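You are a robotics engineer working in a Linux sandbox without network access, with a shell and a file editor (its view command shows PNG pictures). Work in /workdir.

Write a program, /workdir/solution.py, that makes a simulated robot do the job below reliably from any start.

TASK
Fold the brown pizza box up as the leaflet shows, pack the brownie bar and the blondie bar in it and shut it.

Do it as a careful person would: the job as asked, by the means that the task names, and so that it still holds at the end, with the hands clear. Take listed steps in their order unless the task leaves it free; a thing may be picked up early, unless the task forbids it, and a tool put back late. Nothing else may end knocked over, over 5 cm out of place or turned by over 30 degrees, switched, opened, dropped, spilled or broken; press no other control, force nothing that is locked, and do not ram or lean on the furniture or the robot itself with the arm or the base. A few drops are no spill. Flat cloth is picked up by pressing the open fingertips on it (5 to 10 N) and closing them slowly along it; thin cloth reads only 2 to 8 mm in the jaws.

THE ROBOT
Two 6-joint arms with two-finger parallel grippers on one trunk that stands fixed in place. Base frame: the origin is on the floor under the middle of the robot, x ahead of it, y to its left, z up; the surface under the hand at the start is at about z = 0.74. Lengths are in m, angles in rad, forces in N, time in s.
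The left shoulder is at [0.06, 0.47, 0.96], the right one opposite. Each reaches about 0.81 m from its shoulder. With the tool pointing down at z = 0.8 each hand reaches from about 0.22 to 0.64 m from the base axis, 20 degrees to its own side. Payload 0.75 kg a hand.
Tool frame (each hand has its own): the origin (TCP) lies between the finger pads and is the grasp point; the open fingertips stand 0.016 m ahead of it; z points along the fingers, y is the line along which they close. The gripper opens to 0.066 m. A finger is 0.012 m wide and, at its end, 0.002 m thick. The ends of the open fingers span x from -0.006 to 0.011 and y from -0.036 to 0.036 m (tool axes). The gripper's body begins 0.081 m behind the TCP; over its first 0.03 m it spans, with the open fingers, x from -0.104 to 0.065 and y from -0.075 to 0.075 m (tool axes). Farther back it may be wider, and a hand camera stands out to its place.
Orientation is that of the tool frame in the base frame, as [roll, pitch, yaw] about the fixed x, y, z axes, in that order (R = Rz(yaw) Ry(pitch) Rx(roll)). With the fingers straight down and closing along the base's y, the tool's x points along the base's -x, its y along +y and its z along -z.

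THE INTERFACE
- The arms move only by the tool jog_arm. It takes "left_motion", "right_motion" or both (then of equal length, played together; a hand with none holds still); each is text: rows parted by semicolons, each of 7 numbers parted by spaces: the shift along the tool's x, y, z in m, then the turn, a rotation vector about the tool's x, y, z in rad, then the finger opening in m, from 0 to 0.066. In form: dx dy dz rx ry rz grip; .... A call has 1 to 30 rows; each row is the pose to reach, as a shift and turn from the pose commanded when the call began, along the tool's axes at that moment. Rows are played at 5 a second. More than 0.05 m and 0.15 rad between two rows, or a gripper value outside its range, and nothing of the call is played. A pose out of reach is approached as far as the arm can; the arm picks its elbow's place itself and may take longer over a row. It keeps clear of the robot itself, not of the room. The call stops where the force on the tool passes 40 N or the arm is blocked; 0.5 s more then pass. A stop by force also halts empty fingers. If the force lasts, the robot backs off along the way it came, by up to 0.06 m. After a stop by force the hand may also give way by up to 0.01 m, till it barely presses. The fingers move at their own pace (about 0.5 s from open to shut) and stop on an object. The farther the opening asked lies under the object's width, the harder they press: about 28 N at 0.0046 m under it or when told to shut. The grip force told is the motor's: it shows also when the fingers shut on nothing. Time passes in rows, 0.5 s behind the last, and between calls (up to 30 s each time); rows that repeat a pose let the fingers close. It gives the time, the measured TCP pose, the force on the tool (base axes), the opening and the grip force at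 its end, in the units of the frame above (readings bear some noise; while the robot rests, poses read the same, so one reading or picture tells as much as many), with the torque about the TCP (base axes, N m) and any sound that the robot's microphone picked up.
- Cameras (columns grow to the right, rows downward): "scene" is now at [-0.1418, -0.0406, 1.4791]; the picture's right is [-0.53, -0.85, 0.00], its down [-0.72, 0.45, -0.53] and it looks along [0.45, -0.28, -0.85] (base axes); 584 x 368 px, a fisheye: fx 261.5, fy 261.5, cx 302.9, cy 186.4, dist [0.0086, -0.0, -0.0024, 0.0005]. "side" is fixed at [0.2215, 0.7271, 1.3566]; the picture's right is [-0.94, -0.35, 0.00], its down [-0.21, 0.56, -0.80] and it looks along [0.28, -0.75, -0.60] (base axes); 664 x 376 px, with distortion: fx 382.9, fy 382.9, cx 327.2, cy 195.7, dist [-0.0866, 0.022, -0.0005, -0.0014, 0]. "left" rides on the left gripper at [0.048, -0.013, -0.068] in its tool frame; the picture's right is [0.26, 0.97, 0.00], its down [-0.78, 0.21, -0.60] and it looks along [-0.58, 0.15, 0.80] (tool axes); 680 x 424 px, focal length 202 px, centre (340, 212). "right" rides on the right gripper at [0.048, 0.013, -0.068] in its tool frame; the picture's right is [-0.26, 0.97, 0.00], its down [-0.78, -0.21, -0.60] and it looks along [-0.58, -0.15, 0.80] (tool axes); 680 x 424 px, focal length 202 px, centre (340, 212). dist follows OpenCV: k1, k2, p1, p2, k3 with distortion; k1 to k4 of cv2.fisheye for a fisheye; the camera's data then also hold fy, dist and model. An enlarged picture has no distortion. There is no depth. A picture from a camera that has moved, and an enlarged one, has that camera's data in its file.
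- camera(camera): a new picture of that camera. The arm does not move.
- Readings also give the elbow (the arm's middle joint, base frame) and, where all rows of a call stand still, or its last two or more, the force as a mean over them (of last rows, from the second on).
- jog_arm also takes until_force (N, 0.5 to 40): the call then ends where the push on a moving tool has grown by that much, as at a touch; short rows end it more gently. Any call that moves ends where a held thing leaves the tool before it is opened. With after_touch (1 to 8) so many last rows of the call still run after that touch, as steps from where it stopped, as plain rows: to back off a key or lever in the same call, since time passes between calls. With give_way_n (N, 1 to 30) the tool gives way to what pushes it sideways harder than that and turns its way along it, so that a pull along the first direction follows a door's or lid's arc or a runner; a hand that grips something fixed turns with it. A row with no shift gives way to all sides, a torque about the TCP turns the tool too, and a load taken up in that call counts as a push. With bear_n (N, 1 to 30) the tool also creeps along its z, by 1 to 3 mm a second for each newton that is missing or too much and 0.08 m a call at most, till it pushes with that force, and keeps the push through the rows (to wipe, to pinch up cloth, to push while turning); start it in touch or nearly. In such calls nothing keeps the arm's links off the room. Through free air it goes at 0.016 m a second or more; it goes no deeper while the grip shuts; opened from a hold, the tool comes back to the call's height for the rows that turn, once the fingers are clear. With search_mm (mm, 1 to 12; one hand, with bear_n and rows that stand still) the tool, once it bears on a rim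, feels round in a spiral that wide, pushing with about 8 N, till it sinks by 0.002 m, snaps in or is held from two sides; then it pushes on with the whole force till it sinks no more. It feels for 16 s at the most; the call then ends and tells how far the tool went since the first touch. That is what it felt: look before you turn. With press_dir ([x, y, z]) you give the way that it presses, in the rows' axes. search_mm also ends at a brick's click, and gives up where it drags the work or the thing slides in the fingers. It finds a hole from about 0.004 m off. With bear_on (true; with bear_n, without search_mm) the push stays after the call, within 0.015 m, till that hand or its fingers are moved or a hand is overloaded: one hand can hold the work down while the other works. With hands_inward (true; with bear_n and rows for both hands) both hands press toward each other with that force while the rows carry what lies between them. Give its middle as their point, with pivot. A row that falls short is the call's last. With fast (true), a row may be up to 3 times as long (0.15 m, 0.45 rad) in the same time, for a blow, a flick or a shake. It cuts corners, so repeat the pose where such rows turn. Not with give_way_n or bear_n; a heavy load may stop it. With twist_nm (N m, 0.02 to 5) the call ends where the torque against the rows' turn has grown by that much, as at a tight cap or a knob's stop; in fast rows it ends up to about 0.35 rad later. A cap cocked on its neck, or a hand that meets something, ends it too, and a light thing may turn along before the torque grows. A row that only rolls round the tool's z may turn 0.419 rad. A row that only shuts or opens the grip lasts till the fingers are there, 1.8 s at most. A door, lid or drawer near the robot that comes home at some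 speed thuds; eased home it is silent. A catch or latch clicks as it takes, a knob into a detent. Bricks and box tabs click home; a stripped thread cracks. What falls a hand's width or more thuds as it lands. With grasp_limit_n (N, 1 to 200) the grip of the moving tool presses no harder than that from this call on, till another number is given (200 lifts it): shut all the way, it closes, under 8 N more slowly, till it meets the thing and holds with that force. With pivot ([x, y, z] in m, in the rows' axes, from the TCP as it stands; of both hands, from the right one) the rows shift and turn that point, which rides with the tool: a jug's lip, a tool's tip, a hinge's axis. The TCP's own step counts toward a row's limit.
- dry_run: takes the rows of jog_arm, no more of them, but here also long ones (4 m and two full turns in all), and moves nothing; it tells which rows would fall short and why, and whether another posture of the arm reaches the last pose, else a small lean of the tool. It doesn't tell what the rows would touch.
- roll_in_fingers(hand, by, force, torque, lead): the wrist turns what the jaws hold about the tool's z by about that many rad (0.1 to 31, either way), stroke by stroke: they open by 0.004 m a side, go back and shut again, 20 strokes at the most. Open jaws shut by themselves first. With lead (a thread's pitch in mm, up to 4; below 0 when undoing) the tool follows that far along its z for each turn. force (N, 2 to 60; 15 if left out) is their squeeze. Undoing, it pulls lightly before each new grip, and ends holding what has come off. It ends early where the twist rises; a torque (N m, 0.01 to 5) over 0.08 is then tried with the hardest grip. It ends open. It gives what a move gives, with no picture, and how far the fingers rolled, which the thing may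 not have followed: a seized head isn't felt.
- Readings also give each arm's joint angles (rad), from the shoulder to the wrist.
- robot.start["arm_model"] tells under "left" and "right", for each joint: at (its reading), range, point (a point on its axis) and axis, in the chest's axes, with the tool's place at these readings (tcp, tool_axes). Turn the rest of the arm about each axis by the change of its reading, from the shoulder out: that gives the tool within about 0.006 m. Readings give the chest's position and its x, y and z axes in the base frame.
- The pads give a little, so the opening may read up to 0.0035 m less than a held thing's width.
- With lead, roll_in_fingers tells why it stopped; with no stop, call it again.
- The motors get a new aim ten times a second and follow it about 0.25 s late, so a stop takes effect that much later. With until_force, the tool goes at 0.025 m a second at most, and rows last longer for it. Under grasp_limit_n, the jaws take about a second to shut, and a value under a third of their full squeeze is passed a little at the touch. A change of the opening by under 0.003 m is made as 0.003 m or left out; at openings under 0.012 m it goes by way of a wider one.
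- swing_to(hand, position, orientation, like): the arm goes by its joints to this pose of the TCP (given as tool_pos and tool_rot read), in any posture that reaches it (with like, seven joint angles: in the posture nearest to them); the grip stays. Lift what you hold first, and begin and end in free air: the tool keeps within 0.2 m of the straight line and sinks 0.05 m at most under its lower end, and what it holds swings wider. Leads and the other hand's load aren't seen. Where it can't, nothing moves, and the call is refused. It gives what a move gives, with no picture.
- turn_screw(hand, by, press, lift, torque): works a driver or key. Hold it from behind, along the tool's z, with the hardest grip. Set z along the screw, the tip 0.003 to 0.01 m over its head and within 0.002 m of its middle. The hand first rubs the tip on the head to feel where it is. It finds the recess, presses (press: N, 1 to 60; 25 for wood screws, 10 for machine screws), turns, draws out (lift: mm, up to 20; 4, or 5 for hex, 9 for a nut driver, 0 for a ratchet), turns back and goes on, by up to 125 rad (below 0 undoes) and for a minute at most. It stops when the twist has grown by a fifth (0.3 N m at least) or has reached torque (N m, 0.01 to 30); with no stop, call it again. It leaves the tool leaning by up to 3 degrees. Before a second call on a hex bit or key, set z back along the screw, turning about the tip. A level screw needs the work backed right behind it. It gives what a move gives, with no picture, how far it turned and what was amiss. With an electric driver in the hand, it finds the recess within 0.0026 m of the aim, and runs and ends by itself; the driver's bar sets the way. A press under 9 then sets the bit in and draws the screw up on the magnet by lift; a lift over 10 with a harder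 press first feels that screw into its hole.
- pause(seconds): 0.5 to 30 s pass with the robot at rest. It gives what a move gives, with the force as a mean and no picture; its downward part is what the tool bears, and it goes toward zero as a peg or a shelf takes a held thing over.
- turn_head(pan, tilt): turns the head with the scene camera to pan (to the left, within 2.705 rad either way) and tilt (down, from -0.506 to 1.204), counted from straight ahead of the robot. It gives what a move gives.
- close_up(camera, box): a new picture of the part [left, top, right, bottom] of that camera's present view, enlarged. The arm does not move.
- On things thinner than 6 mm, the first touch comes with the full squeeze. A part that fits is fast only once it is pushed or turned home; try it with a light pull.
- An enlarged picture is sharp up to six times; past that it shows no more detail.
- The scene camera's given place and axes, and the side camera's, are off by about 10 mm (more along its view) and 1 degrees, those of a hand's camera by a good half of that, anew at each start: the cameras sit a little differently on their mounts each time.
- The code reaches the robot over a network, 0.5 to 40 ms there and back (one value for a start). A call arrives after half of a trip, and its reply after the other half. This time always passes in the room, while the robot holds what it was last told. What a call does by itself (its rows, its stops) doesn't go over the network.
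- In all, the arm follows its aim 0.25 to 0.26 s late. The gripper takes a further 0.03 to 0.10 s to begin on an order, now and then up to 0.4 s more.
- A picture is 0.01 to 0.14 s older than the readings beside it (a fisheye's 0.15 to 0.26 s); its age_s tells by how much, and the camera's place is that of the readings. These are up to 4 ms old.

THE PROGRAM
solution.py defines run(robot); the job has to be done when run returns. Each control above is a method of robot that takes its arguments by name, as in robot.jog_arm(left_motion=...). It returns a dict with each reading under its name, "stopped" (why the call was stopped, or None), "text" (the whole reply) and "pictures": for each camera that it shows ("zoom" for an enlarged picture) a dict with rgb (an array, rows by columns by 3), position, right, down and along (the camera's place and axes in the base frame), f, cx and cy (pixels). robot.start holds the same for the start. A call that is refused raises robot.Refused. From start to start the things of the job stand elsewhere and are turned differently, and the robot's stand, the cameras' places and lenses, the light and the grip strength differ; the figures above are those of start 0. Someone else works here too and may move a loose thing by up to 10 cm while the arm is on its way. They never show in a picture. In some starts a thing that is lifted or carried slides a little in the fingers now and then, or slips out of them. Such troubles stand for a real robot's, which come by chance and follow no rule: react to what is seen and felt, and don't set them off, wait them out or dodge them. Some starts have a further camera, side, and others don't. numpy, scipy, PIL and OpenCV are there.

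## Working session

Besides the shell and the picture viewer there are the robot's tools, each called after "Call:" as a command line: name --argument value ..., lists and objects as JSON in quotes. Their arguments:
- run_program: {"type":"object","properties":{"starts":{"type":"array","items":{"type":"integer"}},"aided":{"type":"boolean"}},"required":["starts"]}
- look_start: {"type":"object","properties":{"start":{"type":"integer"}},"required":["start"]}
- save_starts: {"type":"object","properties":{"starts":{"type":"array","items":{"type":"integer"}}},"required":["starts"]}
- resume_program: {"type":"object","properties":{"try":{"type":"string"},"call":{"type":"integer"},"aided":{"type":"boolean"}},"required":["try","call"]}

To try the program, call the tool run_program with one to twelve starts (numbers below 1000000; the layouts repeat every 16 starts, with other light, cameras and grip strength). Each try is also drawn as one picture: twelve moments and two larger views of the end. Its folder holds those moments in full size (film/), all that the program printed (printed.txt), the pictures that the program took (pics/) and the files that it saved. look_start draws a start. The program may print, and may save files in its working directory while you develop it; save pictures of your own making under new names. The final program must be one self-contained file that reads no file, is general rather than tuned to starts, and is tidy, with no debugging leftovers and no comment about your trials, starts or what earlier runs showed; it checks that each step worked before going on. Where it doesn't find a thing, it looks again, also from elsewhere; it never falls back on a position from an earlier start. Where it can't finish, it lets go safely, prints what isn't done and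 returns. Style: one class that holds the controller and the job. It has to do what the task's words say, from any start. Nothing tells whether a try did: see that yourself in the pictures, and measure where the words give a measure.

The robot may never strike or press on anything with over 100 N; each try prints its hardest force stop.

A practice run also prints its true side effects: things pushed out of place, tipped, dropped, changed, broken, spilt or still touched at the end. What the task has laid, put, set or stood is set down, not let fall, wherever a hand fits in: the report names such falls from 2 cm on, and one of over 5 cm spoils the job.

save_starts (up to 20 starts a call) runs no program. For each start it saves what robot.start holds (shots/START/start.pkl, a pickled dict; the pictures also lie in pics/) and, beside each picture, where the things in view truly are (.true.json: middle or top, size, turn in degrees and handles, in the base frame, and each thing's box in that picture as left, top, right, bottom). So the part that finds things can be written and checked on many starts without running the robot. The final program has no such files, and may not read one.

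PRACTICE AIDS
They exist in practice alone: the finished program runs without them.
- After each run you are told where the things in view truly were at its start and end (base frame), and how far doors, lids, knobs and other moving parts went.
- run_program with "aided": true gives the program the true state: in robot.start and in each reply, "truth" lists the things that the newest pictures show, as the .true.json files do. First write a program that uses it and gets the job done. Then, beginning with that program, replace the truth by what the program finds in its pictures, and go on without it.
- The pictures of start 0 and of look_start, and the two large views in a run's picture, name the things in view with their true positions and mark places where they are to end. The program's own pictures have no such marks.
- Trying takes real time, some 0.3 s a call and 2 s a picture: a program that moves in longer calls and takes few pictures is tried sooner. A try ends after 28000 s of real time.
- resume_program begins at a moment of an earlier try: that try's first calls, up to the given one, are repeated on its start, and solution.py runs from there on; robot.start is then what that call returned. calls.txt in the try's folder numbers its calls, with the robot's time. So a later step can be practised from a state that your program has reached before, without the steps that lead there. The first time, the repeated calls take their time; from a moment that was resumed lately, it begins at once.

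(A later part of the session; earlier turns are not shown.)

Call:
run_program --starts '[49,65,66,78,80,81,82,83,84,85,86,87]' --aided true

```text
start 49: the program ran to its end; ended at 957 s after 457 calls; force stops 0; side effects: none; picture: runs/069_start49/film.png
truly, at the start (base frame, m): brown pizza box middle [0.434, 0.038, 0.741], turned 12.0 degrees; brownie bar middle [0.328, -0.312, 0.75], turned 1.0 degrees; brown pizza box inside top [0.434, 0.039, 0.742], turned 12.0 degrees; blondie bar middle [0.521, -0.363, 0.75], turned 18.0 degrees; brown pizza box left side middle [0.319, 0.014, 0.741], turned to 0.0 degrees (shut 90.0, open 0.0); brown pizza box left back ear middle [0.295, 0.131, 0.741], turned to 0.0 degrees (shut 90.0, open 0.0); brown pizza box left front ear middle [0.345, -0.105, 0.741], turned to -0.0 degrees (shut 90.0, open 0.0); brown pizza box back wall middle [0.409, 0.156, 0.741], turned to -0.0 degrees (shut 90.0, open 0.0); brown pizza box front wall middle [0.459, -0.08, 0.741], turned to -0.0 degrees (shut 90.0, open 0.0); brown pizza box wall top middle [0.465, -0.108, 0.741], turned to -0.0 degrees (shut 90.0, open 0.0); brown pizza box right side middle [0.548, 0.063, 0.741], turned to 0.0 degrees (shut 90.0, open 0.0); brown pizza box inner wall middle [0.471, -0.135, 0.741], turned to -0.0 degrees (shut 90.0, open 0.0); brown pizza box right back ear middle [0.523, 0.18, 0.741], turned to 0.0 degrees (shut 90.0, open 0.0); brown pizza box right front ear middle [0.573, -0.056, 0.741], turned to -0.0 degrees (shut 90.0, open 0.0); brown pizza box left lid wing middle [0.278, 0.252, 0.741], turned to 0.0 degrees (shut 90.0, open 0.0); brown pizza box lid middle [0.384, 0.271, 0.741], turned to 0.0 degrees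 (shut 90.0, open 0.0)
truly, at the end (base frame, m): brown pizza box middle [0.416, -0.04, 0.741], turned 9.0 degrees; brownie bar middle [0.412, 0.002, 0.752], turned 10.0 degrees; brown pizza box inside top [0.416, -0.039, 0.742], turned 9.0 degrees; blondie bar middle [0.418, -0.07, 0.752], turned 9.0 degrees; brown pizza box left front ear middle [0.37, -0.141, 0.767], turned to 89.6 degrees (shut 90.0, open 0.0); brown pizza box wall top middle [0.431, -0.131, 0.793], turned to 86.1 degrees (shut 90.0, open 0.0); brown pizza box front wall middle [0.431, -0.134, 0.767], turned to 89.5 degrees (shut 90.0, open 0.0); brown pizza box inner wall middle [0.43, -0.128, 0.768], turned to 93.1 degrees (shut 90.0, open 0.0); brown pizza box lid flap middle [0.43, -0.126, 0.766], turned to 87.7 degrees (shut 90.0, open 0.0); brown pizza box right front ear middle [0.492, -0.121, 0.767], turned to 89.6 degrees (shut 90.0, open 0.0); brown pizza box left lid wing middle [0.33, -0.053, 0.77], turned to 90.7 degrees (shut 90.0, open 0.0); brown pizza box left side middle [0.326, -0.055, 0.767], turned to 89.5 degrees (shut 90.0, open 0.0); brown pizza box back wall middle [0.401, 0.054, 0.767], turned to 89.1 degrees (shut 90.0, open 0.0); brown pizza box left back ear middle [0.338, 0.041, 0.767], turned to 89.6 degrees (shut 90.0, open 0.0); brown pizza box lid middle [0.415, -0.036, 0.791], turned to 92.4 degrees (shut 90.0, open 0.0); brown pizza box right back ear middle [0.464, 0.062, 0.767], turned to 89.5 degrees (shut 90.0, open 0.0)
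truly, parts that move: brown pizza box left side turns from 90 (shut) to 0 (open) degrees: 0 at the start, 0 to 144 on the way, 89.5 at the end; brown pizza box left back ear turns from 90 (shut) to 0 (open) degrees: 0 at the start, -12.8 to 149.2 on the way, 89.6 at the end; brown pizza box left front ear turns from 90 (shut) to 0 (open) degrees: -0 at the start, -12.8 to 134.9 on the way, 89.6 at the end; brown pizza box back wall turns from 90 (shut) to 0 (open) degrees: -0 at the start, -0.2 to 90.5 on the way, 89.1 at the end; brown pizza box front wall turns from 90 (shut) to 0 (open) degrees: -0 at the start, -0.2 to 100 on the way, 89.5 at the end; brown pizza box wall top turns from 90 (shut) to 0 (open) degrees: -0 at the start, -1.4 to 90.5 on the way, 86.1 at the end; brown pizza box right side turns from 90 (shut) to 0 (open) degrees: 0 at the start, 0 to 143.9 on the way, 89.3 at the end; brown pizza box inner wall turns from 90 (shut) to 0 (open) degrees: -0 at the start, -0.1 to 125.7 on the way, 93.1 at the end
2 setbacks

start 65: the program ran to its end; ended at 803 s after 378 calls; force stops 0; side effects: none; picture: runs/069_start65/film.png
truly, at the start (base frame, m): brown pizza box middle [0.434, 0.038, 0.741], turned 12.0 degrees; brownie bar middle [0.328, -0.312, 0.75], turned 1.0 degrees; brown pizza box inside top [0.434, 0.039, 0.742], turned 12.0 degrees; blondie bar middle [0.521, -0.363, 0.75], turned 18.0 degrees; brown pizza box left side middle [0.319, 0.014, 0.741], turned to 0.0 degrees (shut 90.0, open 0.0); brown pizza box left back ear middle [0.295, 0.131, 0.741], turned to 0.0 degrees (shut 90.0, open 0.0); brown pizza box back wall middle [0.409, 0.156, 0.741], turned to -0.0 degrees (shut 90.0, open 0.0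); brown pizza box left front ear middle [0.345, -0.105, 0.741], turned to -0.0 degrees (shut 90.0, open 0.0); brown pizza box front wall middle [0.459, -0.08, 0.741], turned to -0.0 degrees (shut 90.0, open 0.0); brown pizza box inner wall middle [0.471, -0.135, 0.741], turned to -0.0 degrees (shut 90.0, open 0.0); brown pizza box wall top middle [0.465, -0.108, 0.741], turned to -0.0 degrees (shut 90.0, open 0.0); brown pizza box right side middle [0.548, 0.063, 0.741], turned to 0.0 degrees (shut 90.0, open 0.0); brown pizza box right back ear middle [0.523, 0.18, 0.741], turned to 0.0 degrees (shut 90.0, open 0.0); brown pizza box left lid wing middle [0.278, 0.252, 0.741], turned to 0.0 degrees (shut 90.0, open 0.0); brown pizza box lid middle [0.384, 0.271, 0.741], turned to 0.0 degrees (shut 90.0, open 0.0); brown pizza box right front ear middle [0.573, -0.056, 0.741], turned to -0.0 degrees (shut 90.0, open 0.0)
truly, at the end (base frame, m): brown pizza box middle [0.415, -0.044, 0.741], turned 10.0 degrees; brownie bar middle [0.408, -0.002, 0.752], turned 11.0 degrees; brown pizza box inside top [0.415, -0.043, 0.742], turned 10.0 degrees; brown pizza box left front ear middle [0.371, -0.146, 0.767], turned to 89.6 degrees (shut 90.0, open 0.0); brown pizza box wall top middle [0.432, -0.135, 0.793], turned to 86.1 degrees (shut 90.0, open 0.0); brown pizza box front wall middle [0.432, -0.137, 0.767], turned to 89.5 degrees (shut 90.0, open 0.0); brown pizza box inner wall middle [0.431, -0.132, 0.768], turned to 93.1 degrees (shut 90.0, open 0.0); brown pizza box lid flap middle [0.431, -0.13, 0.766], turned to 87.7 degrees (shut 90.0, open 0.0); brown pizza box right front ear middle [0.493, -0.124, 0.767], turned to 89.6 degrees (shut 90.0, open 0.0);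 brown pizza box left lid wing middle [0.329, -0.059, 0.769], turned to 91.2 degrees (shut 90.0, open 0.0); brown pizza box left side middle [0.325, -0.061, 0.767], turned to 89.6 degrees (shut 90.0, open 0.0); brown pizza box lid middle [0.414, -0.04, 0.79], turned to 92.4 degrees (shut 90.0, open 0.0); brown pizza box back wall middle [0.398, 0.049, 0.767], turned to 89.2 degrees (shut 90.0, open 0.0); brown pizza box left back ear middle [0.336, 0.035, 0.767], turned to 89.6 degrees (shut 90.0, open 0.0); brown pizza box right back ear middle [0.46, 0.058, 0.767], turned to 89.6 degrees (shut 90.0, open 0.0); brown pizza box right lid wing middle [0.5, -0.027, 0.769], turned to 91.8 degrees (shut 90.0, open 0.0)
truly, parts that move: brown pizza box left side turns from 90 (shut) to 0 (open) degrees: 0 at the start, 0 to 143.5 on the way, 89.6 at the end; brown pizza box left back ear turns from 90 (shut) to 0 (open) degrees: 0 at the start, -12.1 to 148.8 on the way, 89.6 at the end; brown pizza box back wall turns from 90 (shut) to 0 (open) degrees: -0 at the start, -0.8 to 90.5 on the way, 89.2 at the end; brown pizza box left front ear turns from 90 (shut) to 0 (open) degrees: -0 at the start, -12.2 to 135.3 on the way, 89.6 at the end; brown pizza box front wall turns from 90 (shut) to 0 (open) degrees: -0 at the start, -0.2 to 91.2 on the way, 89.5 at the end; brown pizza box inner wall turns from 90 (shut) to 0 (open) degrees: -0 at the start, -0 to 126.6 on the way, 93.1 at the end; brown pizza box wall top turns from 90 (shut) to 0 (open) degrees: -0 at the start, -0 to 90 on the way, 86.1 at the end; brown pizza box right side turns from 90 (shut) to 0 (open) degrees: 0 at the start, 0 to 145 on the way, 89.3 at the end
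0 setbacks

start 66: the program ran to its end; ended at 813 s after 384 calls; force stops 0; side effects: none; picture: runs/069_start66/film.png
truly, at the start (base frame, m): brown pizza box middle [0.359, -0.051, 0.741], turned 2.0 degrees; brownie bar middle [0.309, -0.322, 0.75], turned 11.0 degrees; brown pizza box inside top [0.359, -0.05, 0.742], turned 2.0 degrees; blondie bar middle [0.451, -0.327, 0.75], turned 1.0 degrees; brown pizza box left side middle [0.242, -0.055, 0.741], turned to 0.0 degrees (shut 90.0, open 0.0); brown pizza box left back ear middle [0.237, 0.064, 0.741], turned to 0.0 degrees (shut 90.0, open 0.0); brown pizza box back wall middle [0.354, 0.07, 0.741], turned to -0.0 degrees (shut 90.0, open 0.0); brown pizza box left front ear middle [0.247, -0.177, 0.741], turned to -0.0 degrees (shut 90.0, open 0.0); brown pizza box front wall middle [0.364, -0.171, 0.741], turned to -0.0 degrees (shut 90.0, open 0.0); brown pizza box wall top middle [0.365, -0.2, 0.741], turned to -0.0 degrees (shut 90.0, open 0.0); brown pizza box right side middle [0.476, -0.046, 0.741], turned to 0.0 degrees (shut 90.0, open 0.0); brown pizza box inner wall middle [0.366, -0.228, 0.741], turned to -0.0 degrees (shut 90.0, open 0.0); brown pizza box right back ear middle [0.471, 0.074, 0.741], turned to 0.0 degrees (shut 90.0, open 0.0); brown pizza box left lid wing middle [0.241, 0.186, 0.741], turned to 0.0 degrees (shut 90.0, open 0.0); brown pizza box lid middle [0.349, 0.187, 0.741], turned to 0.0 degrees (shut 90.0, open 0.0); brown pizza box right front ear middle [0.48, -0.168, 0.741], turned to -0.0 degrees (shut 90.0, open 0.0)
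truly, at the end (base frame, m): brown pizza box middle [0.404, -0.037, 0.741], turned 10.0 degrees; brownie bar middle [0.4, 0.009, 0.752], turned 10.0 degrees; brown pizza box inside top [0.404, -0.036, 0.742], turned 10.0 degrees; blondie bar middle [0.407, -0.065, 0.752], turned 10.0 degrees; brown pizza box wall top middle [0.42, -0.128, 0.793], turned to 87.0 degrees (shut 90.0, open 0.0); brown pizza box left front ear middle [0.358, -0.138, 0.767], turned to 89.6 degrees (shut 90.0, open 0.0); brown pizza box front wall middle [0.42, -0.13, 0.767], turned to 89.5 degrees (shut 90.0, open 0.0); brown pizza box inner wall middle [0.419, -0.125, 0.768], turned to 92.2 degrees (shut 90.0, open 0.0); brown pizza box lid flap middle [0.419, -0.122, 0.766], turned to 87.5 degrees (shut 90.0, open 0.0); brown pizza box right front ear middle [0.481, -0.117, 0.767], turned to 89.6 degrees (shut 90.0, open 0.0); brown pizza box left lid wing middle [0.318, -0.05, 0.769], turned to 91.3 degrees (shut 90.0, open 0.0); brown pizza box left side middle [0.314, -0.052, 0.767], turned to 89.4 degrees (shut 90.0, open 0.0); brown pizza box back wall middle [0.388, 0.057, 0.767], turned to 89.0 degrees (shut 90.0, open 0.0); brown pizza box left back ear middle [0.326, 0.044, 0.767], turned to 89.5 degrees (shut 90.0, open 0.0); brown pizza box lid middle [0.403, -0.032, 0.79], turned to 92.6 degrees (shut 90.0, open 0.0); brown pizza box right back ear middle [0.451, 0.065, 0.767], turned to 89.5 degrees (shut 90.0, open 0.0)
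truly, parts that move: brown pizza box left side turns from 90 (shut) to 0 (open) degrees: 0 at the start, 0 to 144.5 on the way, 89.4 at the end; brown pizza box left back ear turns from 90 (shut) to 0 (open) degrees: 0 at the start, -14.3 to 148.9 on the way, 89.5 at the end; brown pizza box back wall turns from 90 (shut) to 0 (open) degrees: -0 at the start, -0.9 to 90.5 on the way, 89 at the end; brown pizza box left front ear turns from 90 (shut) to 0 (open) degrees: -0 at the start, -14.4 to 135 on the way, 89.6 at the end; brown pizza box front wall turns from 90 (shut) to 0 (open) degrees: -0 at the start, -0.2 to 95.3 on the way, 89.5 at the end; brown pizza box wall top turns from 90 (shut) to 0 (open) degrees: -0 at the start, -0 to 92.4 on the way, 87 at the end; brown pizza box right side turns from 90 (shut) to 0 (open) degrees: 0 at the start, 0 to 144.8 on the way, 89.4 at the end; brown pizza box inner wall turns from 90 (shut) to 0 (open) degrees: -0 at the start, -0 to 125.8 on the way, 92.2 at the end
0 setbacks

start 78: the program ran to its end; ended at 887 s after 428 calls; force stops 0; side effects: none; picture: runs/069_start78/film.png
truly, at the start (base frame, m): brown pizza box middle [0.31, 0.174, 0.741], turned 39.0 degrees; brownie bar middle [0.471, -0.06, 0.75], turned 56.0 degrees; brown pizza box inside top [0.31, 0.175, 0.742], turned 39.0 degrees; blondie bar middle [0.6, 0.16, 0.75], turned 66.0 degrees; brown pizza box right back ear middle [0.325, 0.341, 0.741], turned to 0.0 degrees (shut 90.0, open 0.0); brown pizza box right side middle [0.401, 0.248, 0.741], turned to 0.0 degrees (shut 90.0, open 0.0); leaflet middle [0.569, 0.463, 0.873], turned -43.0 degrees; brown pizza box left front ear middle [0.297, 0.006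, 0.741], turned to -0.0 degrees (shut 90.0, open 0.0); brown pizza box right lid wing middle [0.241, 0.429, 0.741], turned to 0.0 degrees (shut 90.0, open 0.0); brown pizza box back wall middle [0.234, 0.267, 0.741], turned to -0.0 degrees (shut 90.0, open 0.0); brown pizza box inner wall middle [0.423, 0.037, 0.741], turned to -0.0 degrees (shut 90.0, open 0.0); brown pizza box wall top middle [0.405, 0.058, 0.741], turned to -0.0 degrees (shut 90.0, open 0.0); brown pizza box front wall middle [0.387, 0.08, 0.741], turned to -0.0 degrees (shut 90.0, open 0.0); brown pizza box lid middle [0.16, 0.358, 0.741], turned to 0.0 degrees (shut 90.0, open 0.0); brown pizza box left side middle [0.22, 0.1, 0.741], turned to 0.0 degrees (shut 90.0, open 0.0); brown pizza box right front ear middle [0.478, 0.154, 0.741], turned to -0.0 degrees (shut 90.0, open 0.0)
truly, at the end (base frame, m): brown pizza box middle [0.409, -0.042, 0.741], turned 9.0 degrees; brownie bar middle [0.422, -0.07, 0.752], turned 9.0 degrees; brown pizza box inside top [0.409, -0.041, 0.742], turned 9.0 degrees; blondie bar middle [0.408, -0.005, 0.752], turned -172.0 degrees; brown pizza box left front ear middle [0.362, -0.143, 0.767], turned to 89.6 degrees (shut 90.0, open 0.0); brown pizza box wall top middle [0.423, -0.134, 0.793], turned to 85.9 degrees (shut 90.0, open 0.0); brown pizza box front wall middle [0.423, -0.136, 0.767], turned to 89.5 degrees (shut 90.0, open 0.0); leaflet middle [0.569, 0.463, 0.873], turned -43.0 degrees; brown pizza box inner wall middle [0.423, -0.131, 0.768], turned to 93.3 degrees (shut 90.0, open 0.0); brown pizza box lid flap middle [0.422, -0.129, 0.769], turned to 89.8 degrees (shut 90.0, open 0.0); brown pizza box right front ear middle [0.485, -0.125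, 0.767], turned to 89.6 degrees (shut 90.0, open 0.0); brown pizza box left lid wing middle [0.323, -0.056, 0.771], turned to 91.6 degrees (shut 90.0, open 0.0); brown pizza box left side middle [0.319, -0.056, 0.767], turned to 89.2 degrees (shut 90.0, open 0.0); brown pizza box back wall middle [0.395, 0.051, 0.767], turned to 90.3 degrees (shut 90.0, open 0.0); brown pizza box lid middle [0.409, -0.039, 0.792], turned to 90.5 degrees (shut 90.0, open 0.0); brown pizza box left back ear middle [0.333, 0.039, 0.767], turned to 89.8 degrees (shut 90.0, open 0.0)
truly, parts that move: brown pizza box right back ear turns from 90 (shut) to 0 (open) degrees: 0 at the start, -3.1 to 152.2 on the way, 89.8 at the end; brown pizza box right side turns from 90 (shut) to 0 (open) degrees: 0 at the start, 0 to 139 on the way, 89.2 at the end; brown pizza box left front ear turns from 90 (shut) to 0 (open) degrees: -0 at the start, -5.6 to 134.7 on the way, 89.6 at the end; brown pizza box right lid wing turns from 90 (shut) to 0 (open) degrees: 0 at the start, 0 to 152.3 on the way, 90.7 at the end; brown pizza box back wall turns from 90 (shut) to 0 (open) degrees: -0 at the start, -0.5 to 90.5 on the way, 90.3 at the end; brown pizza box inner wall turns from 90 (shut) to 0 (open) degrees: -0 at the start, -0.1 to 126.1 on the way, 93.3 at the end; brown pizza box wall top turns from 90 (shut) to 0 (open) degrees: -0 at the start, -0 to 89.8 on the way, 85.9 at the end; brown pizza box front wall turns from 90 (shut) to 0 (open) degrees: -0 at the start, -0.1 to 90.5 on the way, 89.5 at the end
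0 setbacks

start 80: the program ran to its end; ended at 817 s after 384 calls; force stops 0; side effects: none; picture: runs/069_start80/film.png
truly, at the start (base frame, m): brown pizza box middle [0.379, -0.023, 0.741], turned 23.0 degrees; brownie bar middle [0.297, -0.291, 0.75], turned 17.0 degrees; brown pizza box inside top [0.379, -0.022, 0.742], turned 23.0 degrees; blondie bar middle [0.534, -0.29, 0.75], turned 3.0 degrees; brown pizza box left side middle [0.272, -0.069, 0.741], turned to 0.0 degrees (shut 90.0, open 0.0); brown pizza box left back ear middle [0.225, 0.041, 0.741], turned to 0.0 degrees (shut 90.0, open 0.0); brown pizza box back wall middle [0.331, 0.088, 0.741], turned to -0.0 degrees (shut 90.0, open 0.0); brown pizza box left front ear middle [0.32, -0.181, 0.741], turned to -0.0 degrees (shut 90.0, open 0.0); brown pizza box front wall middle [0.427, -0.134, 0.741], turned to -0.0 degrees (shut 90.0, open 0.0); brown pizza box wall top middle [0.438, -0.16, 0.741], turned to -0.0 degrees (shut 90.0, open 0.0); brown pizza box left lid wing middle [0.184, 0.156, 0.741], turned to 0.0 degrees (shut 90.0, open 0.0); brown pizza box right side middle [0.487, 0.023, 0.741], turned to 0.0 degrees (shut 90.0, open 0.0); brown pizza box lid middle [0.285, 0.195, 0.741], turned to 0.0 degrees (shut 90.0, open 0.0); brown pizza box right back ear middle [0.439, 0.133, 0.741], turned to 0.0 degrees (shut 90.0, open 0.0); brown pizza box inner wall middle [0.449, -0.186, 0.741], turned to -0.0 degrees (shut 90.0, open 0.0); brown pizza box right front ear middle [0.534, -0.088, 0.741], turned to -0.0 degrees (shut 90.0, open 0.0)
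truly, at the end (base frame, m): brown pizza box middle [0.407, -0.037, 0.741], turned 11.0 degrees; brownie bar middle [0.404, 0.007, 0.752], turned 11.0 degrees; brown pizza box inside top [0.406, -0.036, 0.742], turned 11.0 degrees; blondie bar middle [0.416, -0.063, 0.752], turned 12.0 degrees; brown pizza box left front ear middle [0.364, -0.14, 0.767], turned to 89.6 degrees (shut 90.0, open 0.0); brown pizza box wall top middle [0.425, -0.128, 0.793], turned to 86.6 degrees (shut 90.0, open 0.0); brown pizza box front wall middle [0.425, -0.13, 0.767], turned to 89.5 degrees (shut 90.0, open 0.0); brown pizza box inner wall middle [0.424, -0.125, 0.768], turned to 92.6 degrees (shut 90.0, open 0.0); brown pizza box lid flap middle [0.423, -0.122, 0.769], turned to 87.1 degrees (shut 90.0, open 0.0); brown pizza box right front ear middle [0.485, -0.116, 0.767], turned to 89.6 degrees (shut 90.0, open 0.0); brown pizza box left lid wing middle [0.321, -0.052, 0.771], turned to 91.0 degrees (shut 90.0, open 0.0); brown pizza box left side middle [0.317, -0.055, 0.767], turned to 89.4 degrees (shut 90.0, open 0.0); brown pizza box back wall middle [0.388, 0.057, 0.767], turned to 87.9 degrees (shut 90.0, open 0.0); brown pizza box left back ear middle [0.327, 0.041, 0.767], turned to 89.5 degrees (shut 90.0, open 0.0); brown pizza box lid middle [0.406, -0.032, 0.792], turned to 92.8 degrees (shut 90.0, open 0.0); brown pizza box right back ear middle [0.451, 0.066, 0.767], turned to 89.5 degrees (shut 90.0, open 0.0)
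truly, parts that move: brown pizza box left side turns from 90 (shut) to 0 (open) degrees: 0 at the start, 0 to 142.6 on the way, 89.4 at the end; brown pizza box left back ear turns from 90 (shut) to 0 (open) degrees: 0 at the start, -6.4 to 148.4 on the way, 89.5 at the end; brown pizza box back wall turns from 90 (shut) to 0 (open) degrees: -0 at the start, -0.9 to 90.5 on the way, 87.9 at the end; brown pizza box left front ear turns from 90 (shut) to 0 (open) degrees: -0 at the start, -6.1 to 134.6 on the way, 89.6 at the end; brown pizza box front wall turns from 90 (shut) to 0 (open) degrees: -0 at the start, -0.1 to 91.3 on the way, 89.5 at the end; brown pizza box wall top turns from 90 (shut) to 0 (open) degrees: -0 at the start, -0 to 89.2 on the way, 86.6 at the end; brown pizza box left lid wing turns from 90 (shut) to 0 (open) degrees: 0 at the start, 0 to 152.6 on the way, 91 at the end; brown pizza box right side turns from 90 (shut) to 0 (open) degrees: 0 at the start, 0 to 143.9 on the way, 89.3 at the end
0 setbacks

start 81: the program ran to its end; ended at 815 s after 385 calls; force stops 0; side effects: none; picture: runs/069_start81/film.png
truly, at the start (base frame, m): brown pizza box middle [0.434, 0.038, 0.741], turned 12.0 degrees; brownie bar middle [0.328, -0.312, 0.75], turned 1.0 degrees; brown pizza box inside top [0.434, 0.039, 0.742], turned 12.0 degrees; blondie bar middle [0.521, -0.363, 0.75], turned 18.0 degrees; brown pizza box left side middle [0.319, 0.014, 0.741], turned to 0.0 degrees (shut 90.0, open 0.0); brown pizza box left back ear middle [0.295, 0.131, 0.741], turned to 0.0 degrees (shut 90.0, open 0.0); brown pizza box left front ear middle [0.345, -0.105, 0.741], turned to -0.0 degrees (shut 90.0, open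 0.0); brown pizza box back wall middle [0.409, 0.156, 0.741], turned to -0.0 degrees (shut 90.0, open 0.0); brown pizza box front wall middle [0.459, -0.08, 0.741], turned to -0.0 degrees (shut 90.0, open 0.0); brown pizza box wall top middle [0.465, -0.108, 0.741], turned to -0.0 degrees (shut 90.0, open 0.0); brown pizza box right side middle [0.548, 0.063, 0.741], turned to 0.0 degrees (shut 90.0, open 0.0); brown pizza box inner wall middle [0.471, -0.135, 0.741], turned to -0.0 degrees (shut 90.0, open 0.0); brown pizza box right back ear middle [0.523, 0.18, 0.741], turned to 0.0 degrees (shut 90.0, open 0.0); brown pizza box right front ear middle [0.573, -0.056, 0.741], turned to -0.0 degrees (shut 90.0, open 0.0); brown pizza box left lid wing middle [0.278, 0.252, 0.741], turned to 0.0 degrees (shut 90.0, open 0.0); brown pizza box lid middle [0.384, 0.271, 0.741], turned to 0.0 degrees (shut 90.0, open 0.0)
truly, at the end (base frame, m): brown pizza box middle [0.414, -0.045, 0.741], turned 9.0 degrees; brownie bar middle [0.413, -0.002, 0.752], turned 9.0 degrees; brown pizza box inside top [0.414, -0.044, 0.742], turned 9.0 degrees; blondie bar middle [0.415, -0.074, 0.752], turned 9.0 degrees; brown pizza box wall top middle [0.429, -0.137, 0.793], turned to 87.3 degrees (shut 90.0, open 0.0); brown pizza box left front ear middle [0.367, -0.146, 0.767], turned to 89.6 degrees (shut 90.0, open 0.0); brown pizza box front wall middle [0.429, -0.139, 0.767], turned to 89.5 degrees (shut 90.0, open 0.0); brown pizza box inner wall middle [0.428, -0.134, 0.768], turned to 91.9 degrees (shut 90.0, open 0.0); brown pizza box lid flap middle [0.428, -0.131, 0.766], turned to 88.5 degrees (shut 90.0, open 0.0); brown pizza box right front ear middle [0.49, -0.127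, 0.767], turned to 89.6 degrees (shut 90.0, open 0.0); brown pizza box left lid wing middle [0.328, -0.058, 0.769], turned to 91.1 degrees (shut 90.0, open 0.0); brown pizza box left side middle [0.324, -0.059, 0.767], turned to 89.4 degrees (shut 90.0, open 0.0); brown pizza box lid middle [0.414, -0.042, 0.79], turned to 91.8 degrees (shut 90.0, open 0.0); brown pizza box back wall middle [0.4, 0.048, 0.767], turned to 89.8 degrees (shut 90.0, open 0.0); brown pizza box left back ear middle [0.337, 0.036, 0.767], turned to 89.6 degrees (shut 90.0, open 0.0); brown pizza box right back ear middle [0.463, 0.056, 0.767], turned to 89.6 degrees (shut 90.0, open 0.0)
truly, parts that move: brown pizza box left side turns from 90 (shut) to 0 (open) degrees: 0 at the start, 0 to 141.5 on the way, 89.4 at the end; brown pizza box left back ear turns from 90 (shut) to 0 (open) degrees: 0 at the start, -7.7 to 149.8 on the way, 89.6 at the end; brown pizza box left front ear turns from 90 (shut) to 0 (open) degrees: -0 at the start, -7.8 to 134.8 on the way, 89.6 at the end; brown pizza box back wall turns from 90 (shut) to 0 (open) degrees: -0 at the start, -0.4 to 90.5 on the way, 89.8 at the end; brown pizza box front wall turns from 90 (shut) to 0 (open) degrees: -0 at the start, -0.2 to 94.2 on the way, 89.5 at the end; brown pizza box wall top turns from 90 (shut) to 0 (open) degrees: -0 at the start, -0 to 89.9 on the way, 87.3 at the end; brown pizza box right side turns from 90 (shut) to 0 (open) degrees: 0 at the start, 0 to 143.3 on the way, 89.3 at the end; brown pizza box inner wall turns from 90 (shut) to 0 (open) degrees: -0 at the start, -0 to 128.4 on the way, 91.9 at the end
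0 setbacks

start 82: the program ran to its end; ended at 1017 s after 537 calls; force stops 0; side effects: none; picture: runs/069_start82/film.png
truly, at the start (base frame, m): brown pizza box middle [0.359, -0.051, 0.741], turned 2.0 degrees; brownie bar middle [0.309, -0.322, 0.75], turned 11.0 degrees; brown pizza box inside top [0.359, -0.05, 0.742], turned 2.0 degrees; blondie bar middle [0.451, -0.327, 0.75], turned 1.0 degrees; brown pizza box left side middle [0.242, -0.055, 0.741], turned to 0.0 degrees (shut 90.0, open 0.0); brown pizza box left back ear middle [0.237, 0.064, 0.741], turned to 0.0 degrees (shut 90.0, open 0.0); brown pizza box back wall middle [0.354, 0.07, 0.741], turned to -0.0 degrees (shut 90.0, open 0.0); brown pizza box left front ear middle [0.247, -0.177, 0.741], turned to -0.0 degrees (shut 90.0, open 0.0); brown pizza box front wall middle [0.364, -0.171, 0.741], turned to -0.0 degrees (shut 90.0, open 0.0); brown pizza box right side middle [0.476, -0.046, 0.741], turned to 0.0 degrees (shut 90.0, open 0.0); brown pizza box wall top middle [0.365, -0.2, 0.741], turned to -0.0 degrees (shut 90.0, open 0.0); brown pizza box right back ear middle [0.471, 0.074, 0.741], turned to 0.0 degrees (shut 90.0, open 0.0); brown pizza box left lid wing middle [0.241, 0.186, 0.741], turned to 0.0 degrees (shut 90.0, open 0.0); brown pizza box lid middle [0.349, 0.187, 0.741], turned to 0.0 degrees (shut 90.0, open 0.0); brown pizza box inner wall middle [0.366, -0.228, 0.741], turned to -0.0 degrees (shut 90.0, open 0.0); brown pizza box right front ear middle [0.48, -0.168, 0.741], turned to -0.0 degrees (shut 90.0, open 0.0)
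truly, at the end (base frame, m): brown pizza box middle [0.406, -0.037, 0.741], turned 12.0 degrees; brownie bar middle [0.258, -0.394, 0.75], turned 18.0 degrees; brown pizza box inside top [0.406, -0.036, 0.742], turned 12.0 degrees; blondie bar middle [0.451, -0.327, 0.75], turned 1.0 degrees; brown pizza box lid flap middle [0.344, 0.265, 0.86], turned to 64.3 degrees (shut 90.0, open 0.0); brown pizza box left lid wing middle [0.277, 0.161, 0.822], turned to 91.9 degrees (shut 90.0, open 0.0); brown pizza box lid middle [0.361, 0.183, 0.801], turned to -2.9 degrees (shut 90.0, open 0.0); brown pizza box right lid wing middle [0.447, 0.196, 0.822], turned to 91.3 degrees (shut 90.0, open 0.0); brown pizza box left front ear middle [0.364, -0.14, 0.767], turned to 89.6 degrees (shut 90.0, open 0.0); brown pizza box wall top middle [0.425, -0.127, 0.793], turned to 86.8 degrees (shut 90.0, open 0.0); brown pizza box front wall middle [0.425, -0.13, 0.767], turned to 89.5 degrees (shut 90.0, open 0.0); brown pizza box inner wall middle [0.424, -0.125, 0.768], turned to 92.4 degrees (shut 90.0, open 0.0); brown pizza box right front ear middle [0.485, -0.115, 0.767], turned to 89.6 degrees (shut 90.0, open 0.0); brown pizza box back wall middle [0.382, 0.079, 0.753], turned to 26.6 degrees (shut 90.0, open 0.0); brown pizza box left side middle [0.317, -0.055, 0.767], turned to 89.4 degrees (shut 90.0, open 0.0); brown pizza box left back ear middle [0.325, 0.043, 0.767], turned to 86.1 degrees (shut 90.0, open 0.0)
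truly, parts that move: brown pizza box left side turns from 90 (shut) to 0 (open) degrees: 0 at the start, 0 to 144.6 on the way, 89.4 at the end; brown pizza box left back ear turns from 90 (shut) to 0 (open) degrees: 0 at the start, -8.8 to 149.1 on the way, 86.1 at the end; brown pizza box back wall turns from 90 (shut) to 0 (open) degrees: -0 at the start, -1 to 90.5 on the way, 26.6 at the end; brown pizza box left front ear turns from 90 (shut) to 0 (open) degrees: -0 at the start, -8.4 to 134.9 on the way, 89.6 at the end; brown pizza box front wall turns from 90 (shut) to 0 (open) degrees: -0 at the start, -0.2 to 93.4 on the way, 89.5 at the end; brown pizza box right side turns from 90 (shut) to 0 (open) degrees: 0 at the start, 0 to 144 on the way, 89.3 at the end; brown pizza box wall top turns from 90 (shut) to 0 (open) degrees: -0 at the start, -0 to 91.8 on the way, 86.8 at the end; brown pizza box right back ear turns from 90 (shut) to 0 (open) degrees: 0 at the start, -12.7 to 151.5 on the way, 87.8 at the end
5 setbacks Not done (an arm cannot go its way): packing the bars, shutting the lid

start 83: the program ran to its end; ended at 970 s after 472 calls; force stops 0; side effects: none; picture: runs/069_start83/film.png
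truly, at the start (base frame, m): brown pizza box middle [0.314, 0.155, 0.741], turned 40.0 degrees; brownie bar middle [0.482, -0.091, 0.75], turned 43.0 degrees; brown pizza box inside top [0.313, 0.156, 0.742], turned 40.0 degrees; blondie bar middle [0.623, -0.091, 0.75], turned 31.0 degrees; brown pizza box left front ear middle [0.303, -0.013, 0.741], turned to -0.0 degrees (shut 90.0, open 0.0); brown pizza box front wall middle [0.392, 0.063, 0.741], turned to -0.0 degrees (shut 90.0, open 0.0); brown pizza box left side middle [0.224, 0.08, 0.741], turned to 0.0 degrees (shut 90.0, open 0.0); brown pizza box right side middle [0.404, 0.23, 0.741], turned to 0.0 degrees (shut 90.0, open 0.0); brown pizza box back wall middle [0.236, 0.248, 0.741], turned to -0.0 degrees (shut 90.0, open 0.0); brown pizza box wall top middle [0.41, 0.041, 0.741], turned to -0.0 degrees (shut 90.0, open 0.0); brown pizza box right front ear middle [0.481, 0.137, 0.741], turned to -0.0 degrees (shut 90.0, open 0.0); brown pizza box inner wall middle [0.428, 0.02, 0.741], turned to -0.0 degrees (shut 90.0, open 0.0); brown pizza box left back ear middle [0.147, 0.172, 0.741], turned to 0.0 degrees (shut 90.0, open 0.0); brown pizza box right back ear middle [0.326, 0.322, 0.741], turned to 0.0 degrees (shut 90.0, open 0.0); brown pizza box lid middle [0.161, 0.337, 0.741], turned to 0.0 degrees (shut 90.0, open 0.0); brown pizza box left lid wing middle [0.076, 0.27, 0.741], turned to 0.0 degrees (shut 90.0, open 0.0)
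truly, at the end (base frame, m): brown pizza box middle [0.411, -0.036, 0.741], turned 11.0 degrees; brownie bar middle [0.418, 0.016, 0.752], turned 10.0 degrees; brown pizza box inside top [0.411, -0.035, 0.742], turned 11.0 degrees; blondie bar middle [0.427, -0.064, 0.752], turned 10.0 degrees; brown pizza box left front ear middle [0.367, -0.138, 0.767], turned to 89.6 degrees (shut 90.0, open 0.0); brown pizza box wall top middle [0.428, -0.127, 0.793], turned to 89.1 degrees (shut 90.0, open 0.0); brown pizza box front wall middle [0.428, -0.129, 0.767], turned to 89.5 degrees (shut 90.0, open 0.0); brown pizza box lid flap middle [0.427, -0.122, 0.771], turned to 90.1 degrees (shut 90.0, open 0.0); brown pizza box inner wall middle [0.428, -0.124, 0.767], turned to 90.1 degrees (shut 90.0, open 0.0); leaflet middle [0.552, 0.503, 0.873], turned -55.0 degrees; brown pizza box right front ear middle [0.489, -0.116, 0.767], turned to 89.6 degrees (shut 90.0, open 0.0); brown pizza box left lid wing middle [0.326, -0.052, 0.772], turned to 91.5 degrees (shut 90.0, open 0.0); brown pizza box left side middle [0.321, -0.053, 0.767], turned to 89.2 degrees (shut 90.0, open 0.0); brown pizza box lid middle [0.411, -0.033, 0.793], turned to 90.1 degrees (shut 90.0, open 0.0); brown pizza box back wall middle [0.394, 0.057, 0.767], turned to 90.0 degrees (shut 90.0, open 0.0); brown pizza box left back ear middle [0.332, 0.043, 0.767], turned to 89.6 degrees (shut 90.0, open 0.0)
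truly, parts that move: brown pizza box left front ear turns from 90 (shut) to 0 (open) degrees: -0 at the start, -6.7 to 134.5 on the way, 89.6 at the end; brown pizza box front wall turns from 90 (shut) to 0 (open) degrees: -0 at the start, -0.2 to 90.5 on the way, 89.5 at the end; brown pizza box left side turns from 90 (shut) to 0 (open) degrees: 0 at the start, 0 to 141 on the way, 89.2 at the end; brown pizza box right side turns from 90 (shut) to 0 (open) degrees: 0 at the start, 0 to 139.8 on the way, 89.2 at the end; brown pizza box back wall turns from 90 (shut) to 0 (open) degrees: -0 at the start, -1.7 to 90.5 on the way, 90 at the end; brown pizza box wall top turns from 90 (shut) to 0 (open) degrees: -0 at the start, -0.4 to 91 on the way, 89.1 at the end; brown pizza box right front ear turns from 90 (shut) to 0 (open) degrees: -0 at the start, -4.4 to 135.7 on the way, 89.6 at the end; brown pizza box inner wall turns from 90 (shut) to 0 (open) degrees: -0 at the start, -0 to 126 on the way, 90.1 at the end
0 setbacks

start 84: the program ran to its end; ended at 814 s after 382 calls; force stops 0; side effects: none; picture: runs/069_start84/film.png
truly, at the start (base frame, m): brown pizza box middle [0.343, -0.025, 0.741], turned -17.0 degrees; brownie bar middle [0.293, -0.313, 0.75], turned 20.0 degrees; brown pizza box inside top [0.343, -0.024, 0.742], turned -17.0 degrees; blondie bar middle [0.483, -0.318, 0.75], turned -19.0 degrees; brown pizza box left side middle [0.231, 0.009, 0.741], turned to 0.0 degrees (shut 90.0, open 0.0); brown pizza box left back ear middle [0.266, 0.124, 0.741], turned to 0.0 degrees (shut 90.0, open 0.0); brown pizza box back wall middle [0.378, 0.091, 0.741], turned to -0.0 degrees (shut 90.0, open 0.0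); brown pizza box left front ear middle [0.196, -0.107, 0.741], turned to -0.0 degrees (shut 90.0, open 0.0); brown pizza box front wall middle [0.308, -0.14, 0.741], turned to -0.0 degrees (shut 90.0, open 0.0); brown pizza box wall top middle [0.3, -0.168, 0.741], turned to -0.0 degrees (shut 90.0, open 0.0); brown pizza box right side middle [0.455, -0.059, 0.741], turned to 0.0 degrees (shut 90.0, open 0.0); brown pizza box inner wall middle [0.291, -0.194, 0.741], turned to -0.0 degrees (shut 90.0, open 0.0); brown pizza box right back ear middle [0.489, 0.056, 0.741], turned to 0.0 degrees (shut 90.0, open 0.0); brown pizza box right front ear middle [0.419, -0.175, 0.741], turned to -0.0 degrees (shut 90.0, open 0.0); brown pizza box left lid wing middle [0.309, 0.238, 0.741], turned to 0.0 degrees (shut 90.0, open 0.0); brown pizza box lid middle [0.412, 0.203, 0.741], turned to 0.0 degrees (shut 90.0, open 0.0)
truly, at the end (base frame, m): brown pizza box middle [0.41, -0.04, 0.741], turned 9.0 degrees; brownie bar middle [0.41, 0.003, 0.752], turned 10.0 degrees; brown pizza box inside top [0.41, -0.039, 0.742], turned 9.0 degrees; blondie bar middle [0.419, -0.069, 0.752], turned 10.0 degrees; brown pizza box wall top middle [0.425, -0.131, 0.793], turned to 86.8 degrees (shut 90.0, open 0.0); brown pizza box front wall middle [0.426, -0.133, 0.767], turned to 89.5 degrees (shut 90.0, open 0.0); brown pizza box inner wall middle [0.425, -0.128, 0.768], turned to 92.4 degrees (shut 90.0, open 0.0); brown pizza box lid flap middle [0.425, -0.126, 0.767], turned to 89.3 degrees (shut 90.0, open 0.0); brown pizza box right front ear middle [0.487, -0.121, 0.767], turned to 89.6 degrees (shut 90.0, open 0.0); brown pizza box left lid wing middle [0.324, -0.054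, 0.77], turned to 91.1 degrees (shut 90.0, open 0.0); brown pizza box left side middle [0.32, -0.055, 0.767], turned to 89.3 degrees (shut 90.0, open 0.0); brown pizza box back wall middle [0.395, 0.053, 0.767], turned to 90.3 degrees (shut 90.0, open 0.0); brown pizza box lid middle [0.41, -0.037, 0.791], turned to 91.1 degrees (shut 90.0, open 0.0); brown pizza box left back ear middle [0.333, 0.041, 0.767], turned to 89.8 degrees (shut 90.0, open 0.0); brown pizza box right lid wing middle [0.496, -0.026, 0.77], turned to 91.3 degrees (shut 90.0, open 0.0); brown pizza box right side middle [0.5, -0.025, 0.767], turned to 89.3 degrees (shut 90.0, open 0.0)
truly, parts that move: brown pizza box left side turns from 90 (shut) to 0 (open) degrees: 0 at the start, 0 to 141.6 on the way, 89.3 at the end; brown pizza box left back ear turns from 90 (shut) to 0 (open) degrees: 0 at the start, -8.4 to 148.5 on the way, 89.8 at the end; brown pizza box back wall turns from 90 (shut) to 0 (open) degrees: -0 at the start, -1.4 to 90.5 on the way, 90.3 at the end; brown pizza box left front ear turns from 90 (shut) to 0 (open) degrees: -0 at the start, -8.4 to 134.6 on the way, 89.6 at the end; brown pizza box front wall turns from 90 (shut) to 0 (open) degrees: -0 at the start, -0.2 to 90.5 on the way, 89.5 at the end; brown pizza box wall top turns from 90 (shut) to 0 (open) degrees: -0 at the start, -0 to 90.9 on the way, 86.8 at the end; brown pizza box right side turns from 90 (shut) to 0 (open) degrees: 0 at the start, 0 to 147.1 on the way, 89.3 at the end; brown pizza box inner wall turns from 90 (shut) to 0 (open) degrees: -0 at the start, -0.1 to 125.9 on the way, 92.4 at the end
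0 setbacks

start 85: the program ran to its end; ended at 812 s after 383 calls; force stops 0; side effects: none; picture: runs/069_start85/film.png
truly, at the start (base frame, m): brown pizza box middle [0.396, -0.021, 0.741], turned -16.0 degrees; brownie bar middle [0.284, -0.301, 0.75], turned 9.0 degrees; brown pizza box inside top [0.397, -0.02, 0.742], turned -16.0 degrees; blondie bar middle [0.453, -0.312, 0.75], turned 29.0 degrees; brown pizza box left side middle [0.284, 0.011, 0.741], turned to 0.0 degrees (shut 90.0, open 0.0); brown pizza box back wall middle [0.429, 0.095, 0.741], turned to -0.0 degrees (shut 90.0, open 0.0); brown pizza box left back ear middle [0.317, 0.127, 0.741], turned to 0.0 degrees (shut 90.0, open 0.0); brown pizza box front wall middle [0.363, -0.137, 0.741], turned to -0.0 degrees (shut 90.0, open 0.0); brown pizza box left front ear middle [0.251, -0.106, 0.741], turned to -0.0 degrees (shut 90.0, open 0.0); brown pizza box right side middle [0.509, -0.053, 0.741], turned to 0.0 degrees (shut 90.0, open 0.0); brown pizza box right front ear middle [0.475, -0.17, 0.741], turned to -0.0 degrees (shut 90.0, open 0.0); brown pizza box wall top middle [0.355, -0.164, 0.741], turned to -0.0 degrees (shut 90.0, open 0.0); brown pizza box inner wall middle [0.348, -0.191, 0.741], turned to -0.0 degrees (shut 90.0, open 0.0); brown pizza box right back ear middle [0.541, 0.063, 0.741], turned to 0.0 degrees (shut 90.0, open 0.0); brown pizza box lid middle [0.461, 0.208, 0.741], turned to 0.0 degrees (shut 90.0, open 0.0); brown pizza box left lid wing middle [0.358, 0.241, 0.741], turned to 0.0 degrees (shut 90.0, open 0.0)
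truly, at the end (base frame, m): brown pizza box middle [0.411, -0.035, 0.741], turned 11.0 degrees; brownie bar middle [0.407, 0.008, 0.752], turned -169.0 degrees; brown pizza box inside top [0.411, -0.034, 0.742], turned 11.0 degrees; blondie bar middle [0.42, -0.065, 0.752], turned 11.0 degrees; brown pizza box left front ear middle [0.368, -0.138, 0.767], turned to 89.6 degrees (shut 90.0, open 0.0); brown pizza box wall top middle [0.429, -0.126, 0.793], turned to 86.1 degrees (shut 90.0, open 0.0); brown pizza box front wall middle [0.429, -0.128, 0.767], turned to 89.5 degrees (shut 90.0, open 0.0); brown pizza box inner wall middle [0.428, -0.123, 0.768], turned to 93.1 degrees (shut 90.0, open 0.0); brown pizza box lid flap middle [0.428, -0.121, 0.767], turned to 88.2 degrees (shut 90.0, open 0.0); brown pizza box right front ear middle [0.49, -0.114, 0.767], turned to 89.6 degrees (shut 90.0, open 0.0); brown pizza box left lid wing middle [0.325, -0.051, 0.77], turned to 90.9 degrees (shut 90.0, open 0.0); brown pizza box left side middle [0.322, -0.052, 0.767], turned to 89.5 degrees (shut 90.0, open 0.0); brown pizza box back wall middle [0.393, 0.058, 0.767], turned to 89.4 degrees (shut 90.0, open 0.0); brown pizza box lid middle [0.41, -0.031, 0.791], turned to 91.9 degrees (shut 90.0, open 0.0); brown pizza box left back ear middle [0.331, 0.044, 0.767], turned to 89.6 degrees (shut 90.0, open 0.0); brown pizza box right back ear middle [0.456, 0.068, 0.767], turned to 89.6 degrees (shut 90.0, open 0.0)
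truly, parts that move: brown pizza box left side turns from 90 (shut) to 0 (open) degrees: 0 at the start, 0 to 143.1 on the way, 89.5 at the end; brown pizza box back wall turns from 90 (shut) to 0 (open) degrees: -0 at the start, -0.7 to 90.5 on the way, 89.4 at the end; brown pizza box left back ear turns from 90 (shut) to 0 (open) degrees: 0 at the start, -11 to 148.9 on the way, 89.6 at the end; brown pizza box front wall turns from 90 (shut) to 0 (open) degrees: -0 at the start, -0.1 to 90.7 on the way, 89.5 at the end; brown pizza box left front ear turns from 90 (shut) to 0 (open) degrees: -0 at the start, -11 to 134.4 on the way, 89.6 at the end; brown pizza box right side turns from 90 (shut) to 0 (open) degrees: 0 at the start, 0 to 142.9 on the way, 89.3 at the end; brown pizza box right front ear turns from 90 (shut) to 0 (open) degrees: -0 at the start, -10.5 to 136.5 on the way, 89.6 at the end; brown pizza box wall top turns from 90 (shut) to 0 (open) degrees: -0 at the start, -0 to 90.9 on the way, 86.1 at the end
0 setbacks

start 86: the program ran to its end; ended at 814 s after 384 calls; force stops 0; side effects: none; picture: runs/069_start86/film.png
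truly, at the start (base frame, m): brown pizza box middle [0.323, 0.017, 0.741], turned -20.0 degrees; brownie bar middle [0.306, -0.319, 0.75], turned 12.0 degrees; brown pizza box inside top [0.324, 0.019, 0.742], turned -20.0 degrees; blondie bar middle [0.463, -0.345, 0.75], turned 21.0 degrees; brown pizza box right side middle [0.433, -0.023, 0.741], turned to 0.0 degrees (shut 90.0, open 0.0); brown pizza box back wall middle [0.365, 0.131, 0.741], turned to -0.0 degrees (shut 90.0, open 0.0); brown pizza box front wall middle [0.281, -0.096, 0.741], turned to -0.0 degrees (shut 90.0, open 0.0); brown pizza box left side middle [0.213, 0.058, 0.741], turned to 0.0 degrees (shut 90.0, open 0.0); brown pizza box right back ear middle [0.474, 0.089, 0.741], turned to 0.0 degrees (shut 90.0, open 0.0); brown pizza box right front ear middle [0.39, -0.137, 0.741], turned to -0.0 degrees (shut 90.0, open 0.0); brown pizza box wall top middle [0.271, -0.122, 0.741], turned to -0.0 degrees (shut 90.0, open 0.0); brown pizza box inner wall middle [0.262, -0.149, 0.741], turned to -0.0 degrees (shut 90.0, open 0.0); brown pizza box left back ear middle [0.255, 0.171, 0.741], turned to 0.0 degrees (shut 90.0, open 0.0); brown pizza box left front ear middle [0.172, -0.056, 0.741], turned to -0.0 degrees (shut 90.0, open 0.0); brown pizza box lid middle [0.406, 0.24, 0.741], turned to 0.0 degrees (shut 90.0, open 0.0); brown pizza box right lid wing middle [0.509, 0.206, 0.741], turned to 0.0 degrees (shut 90.0, open 0.0)
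truly, at the end (base frame, m): brown pizza box middle [0.405, -0.053, 0.741], turned 10.0 degrees; brownie bar middle [0.401, -0.013, 0.752], turned 9.0 degrees; brown pizza box inside top [0.405, -0.052, 0.742], turned 10.0 degrees; blondie bar middle [0.412, -0.08, 0.752], turned 10.0 degrees; brown pizza box wall top middle [0.421, -0.144, 0.793], turned to 87.7 degrees (shut 90.0, open 0.0); brown pizza box left front ear middle [0.359, -0.154, 0.767], turned to 89.6 degrees (shut 90.0, open 0.0); brown pizza box front wall middle [0.421, -0.146, 0.767], turned to 89.5 degrees (shut 90.0, open 0.0); brown pizza box inner wall middle [0.42, -0.141, 0.768], turned to 91.5 degrees (shut 90.0, open 0.0); brown pizza box lid flap middle [0.42, -0.139, 0.765], turned to 88.6 degrees (shut 90.0, open 0.0); brown pizza box right front ear middle [0.482, -0.134, 0.767], turned to 89.6 degrees (shut 90.0, open 0.0); brown pizza box left lid wing middle [0.319, -0.067, 0.769], turned to 90.9 degrees (shut 90.0, open 0.0); brown pizza box left side middle [0.315, -0.068, 0.767], turned to 89.5 degrees (shut 90.0, open 0.0); brown pizza box lid middle [0.404, -0.05, 0.79], turned to 91.6 degrees (shut 90.0, open 0.0); brown pizza box back wall middle [0.389, 0.04, 0.767], turned to 90.2 degrees (shut 90.0, open 0.0); brown pizza box left back ear middle [0.327, 0.027, 0.767], turned to 89.8 degrees (shut 90.0, open 0.0); brown pizza box right back ear middle [0.452, 0.049, 0.767], turned to 89.8 degrees (shut 90.0, open 0.0)
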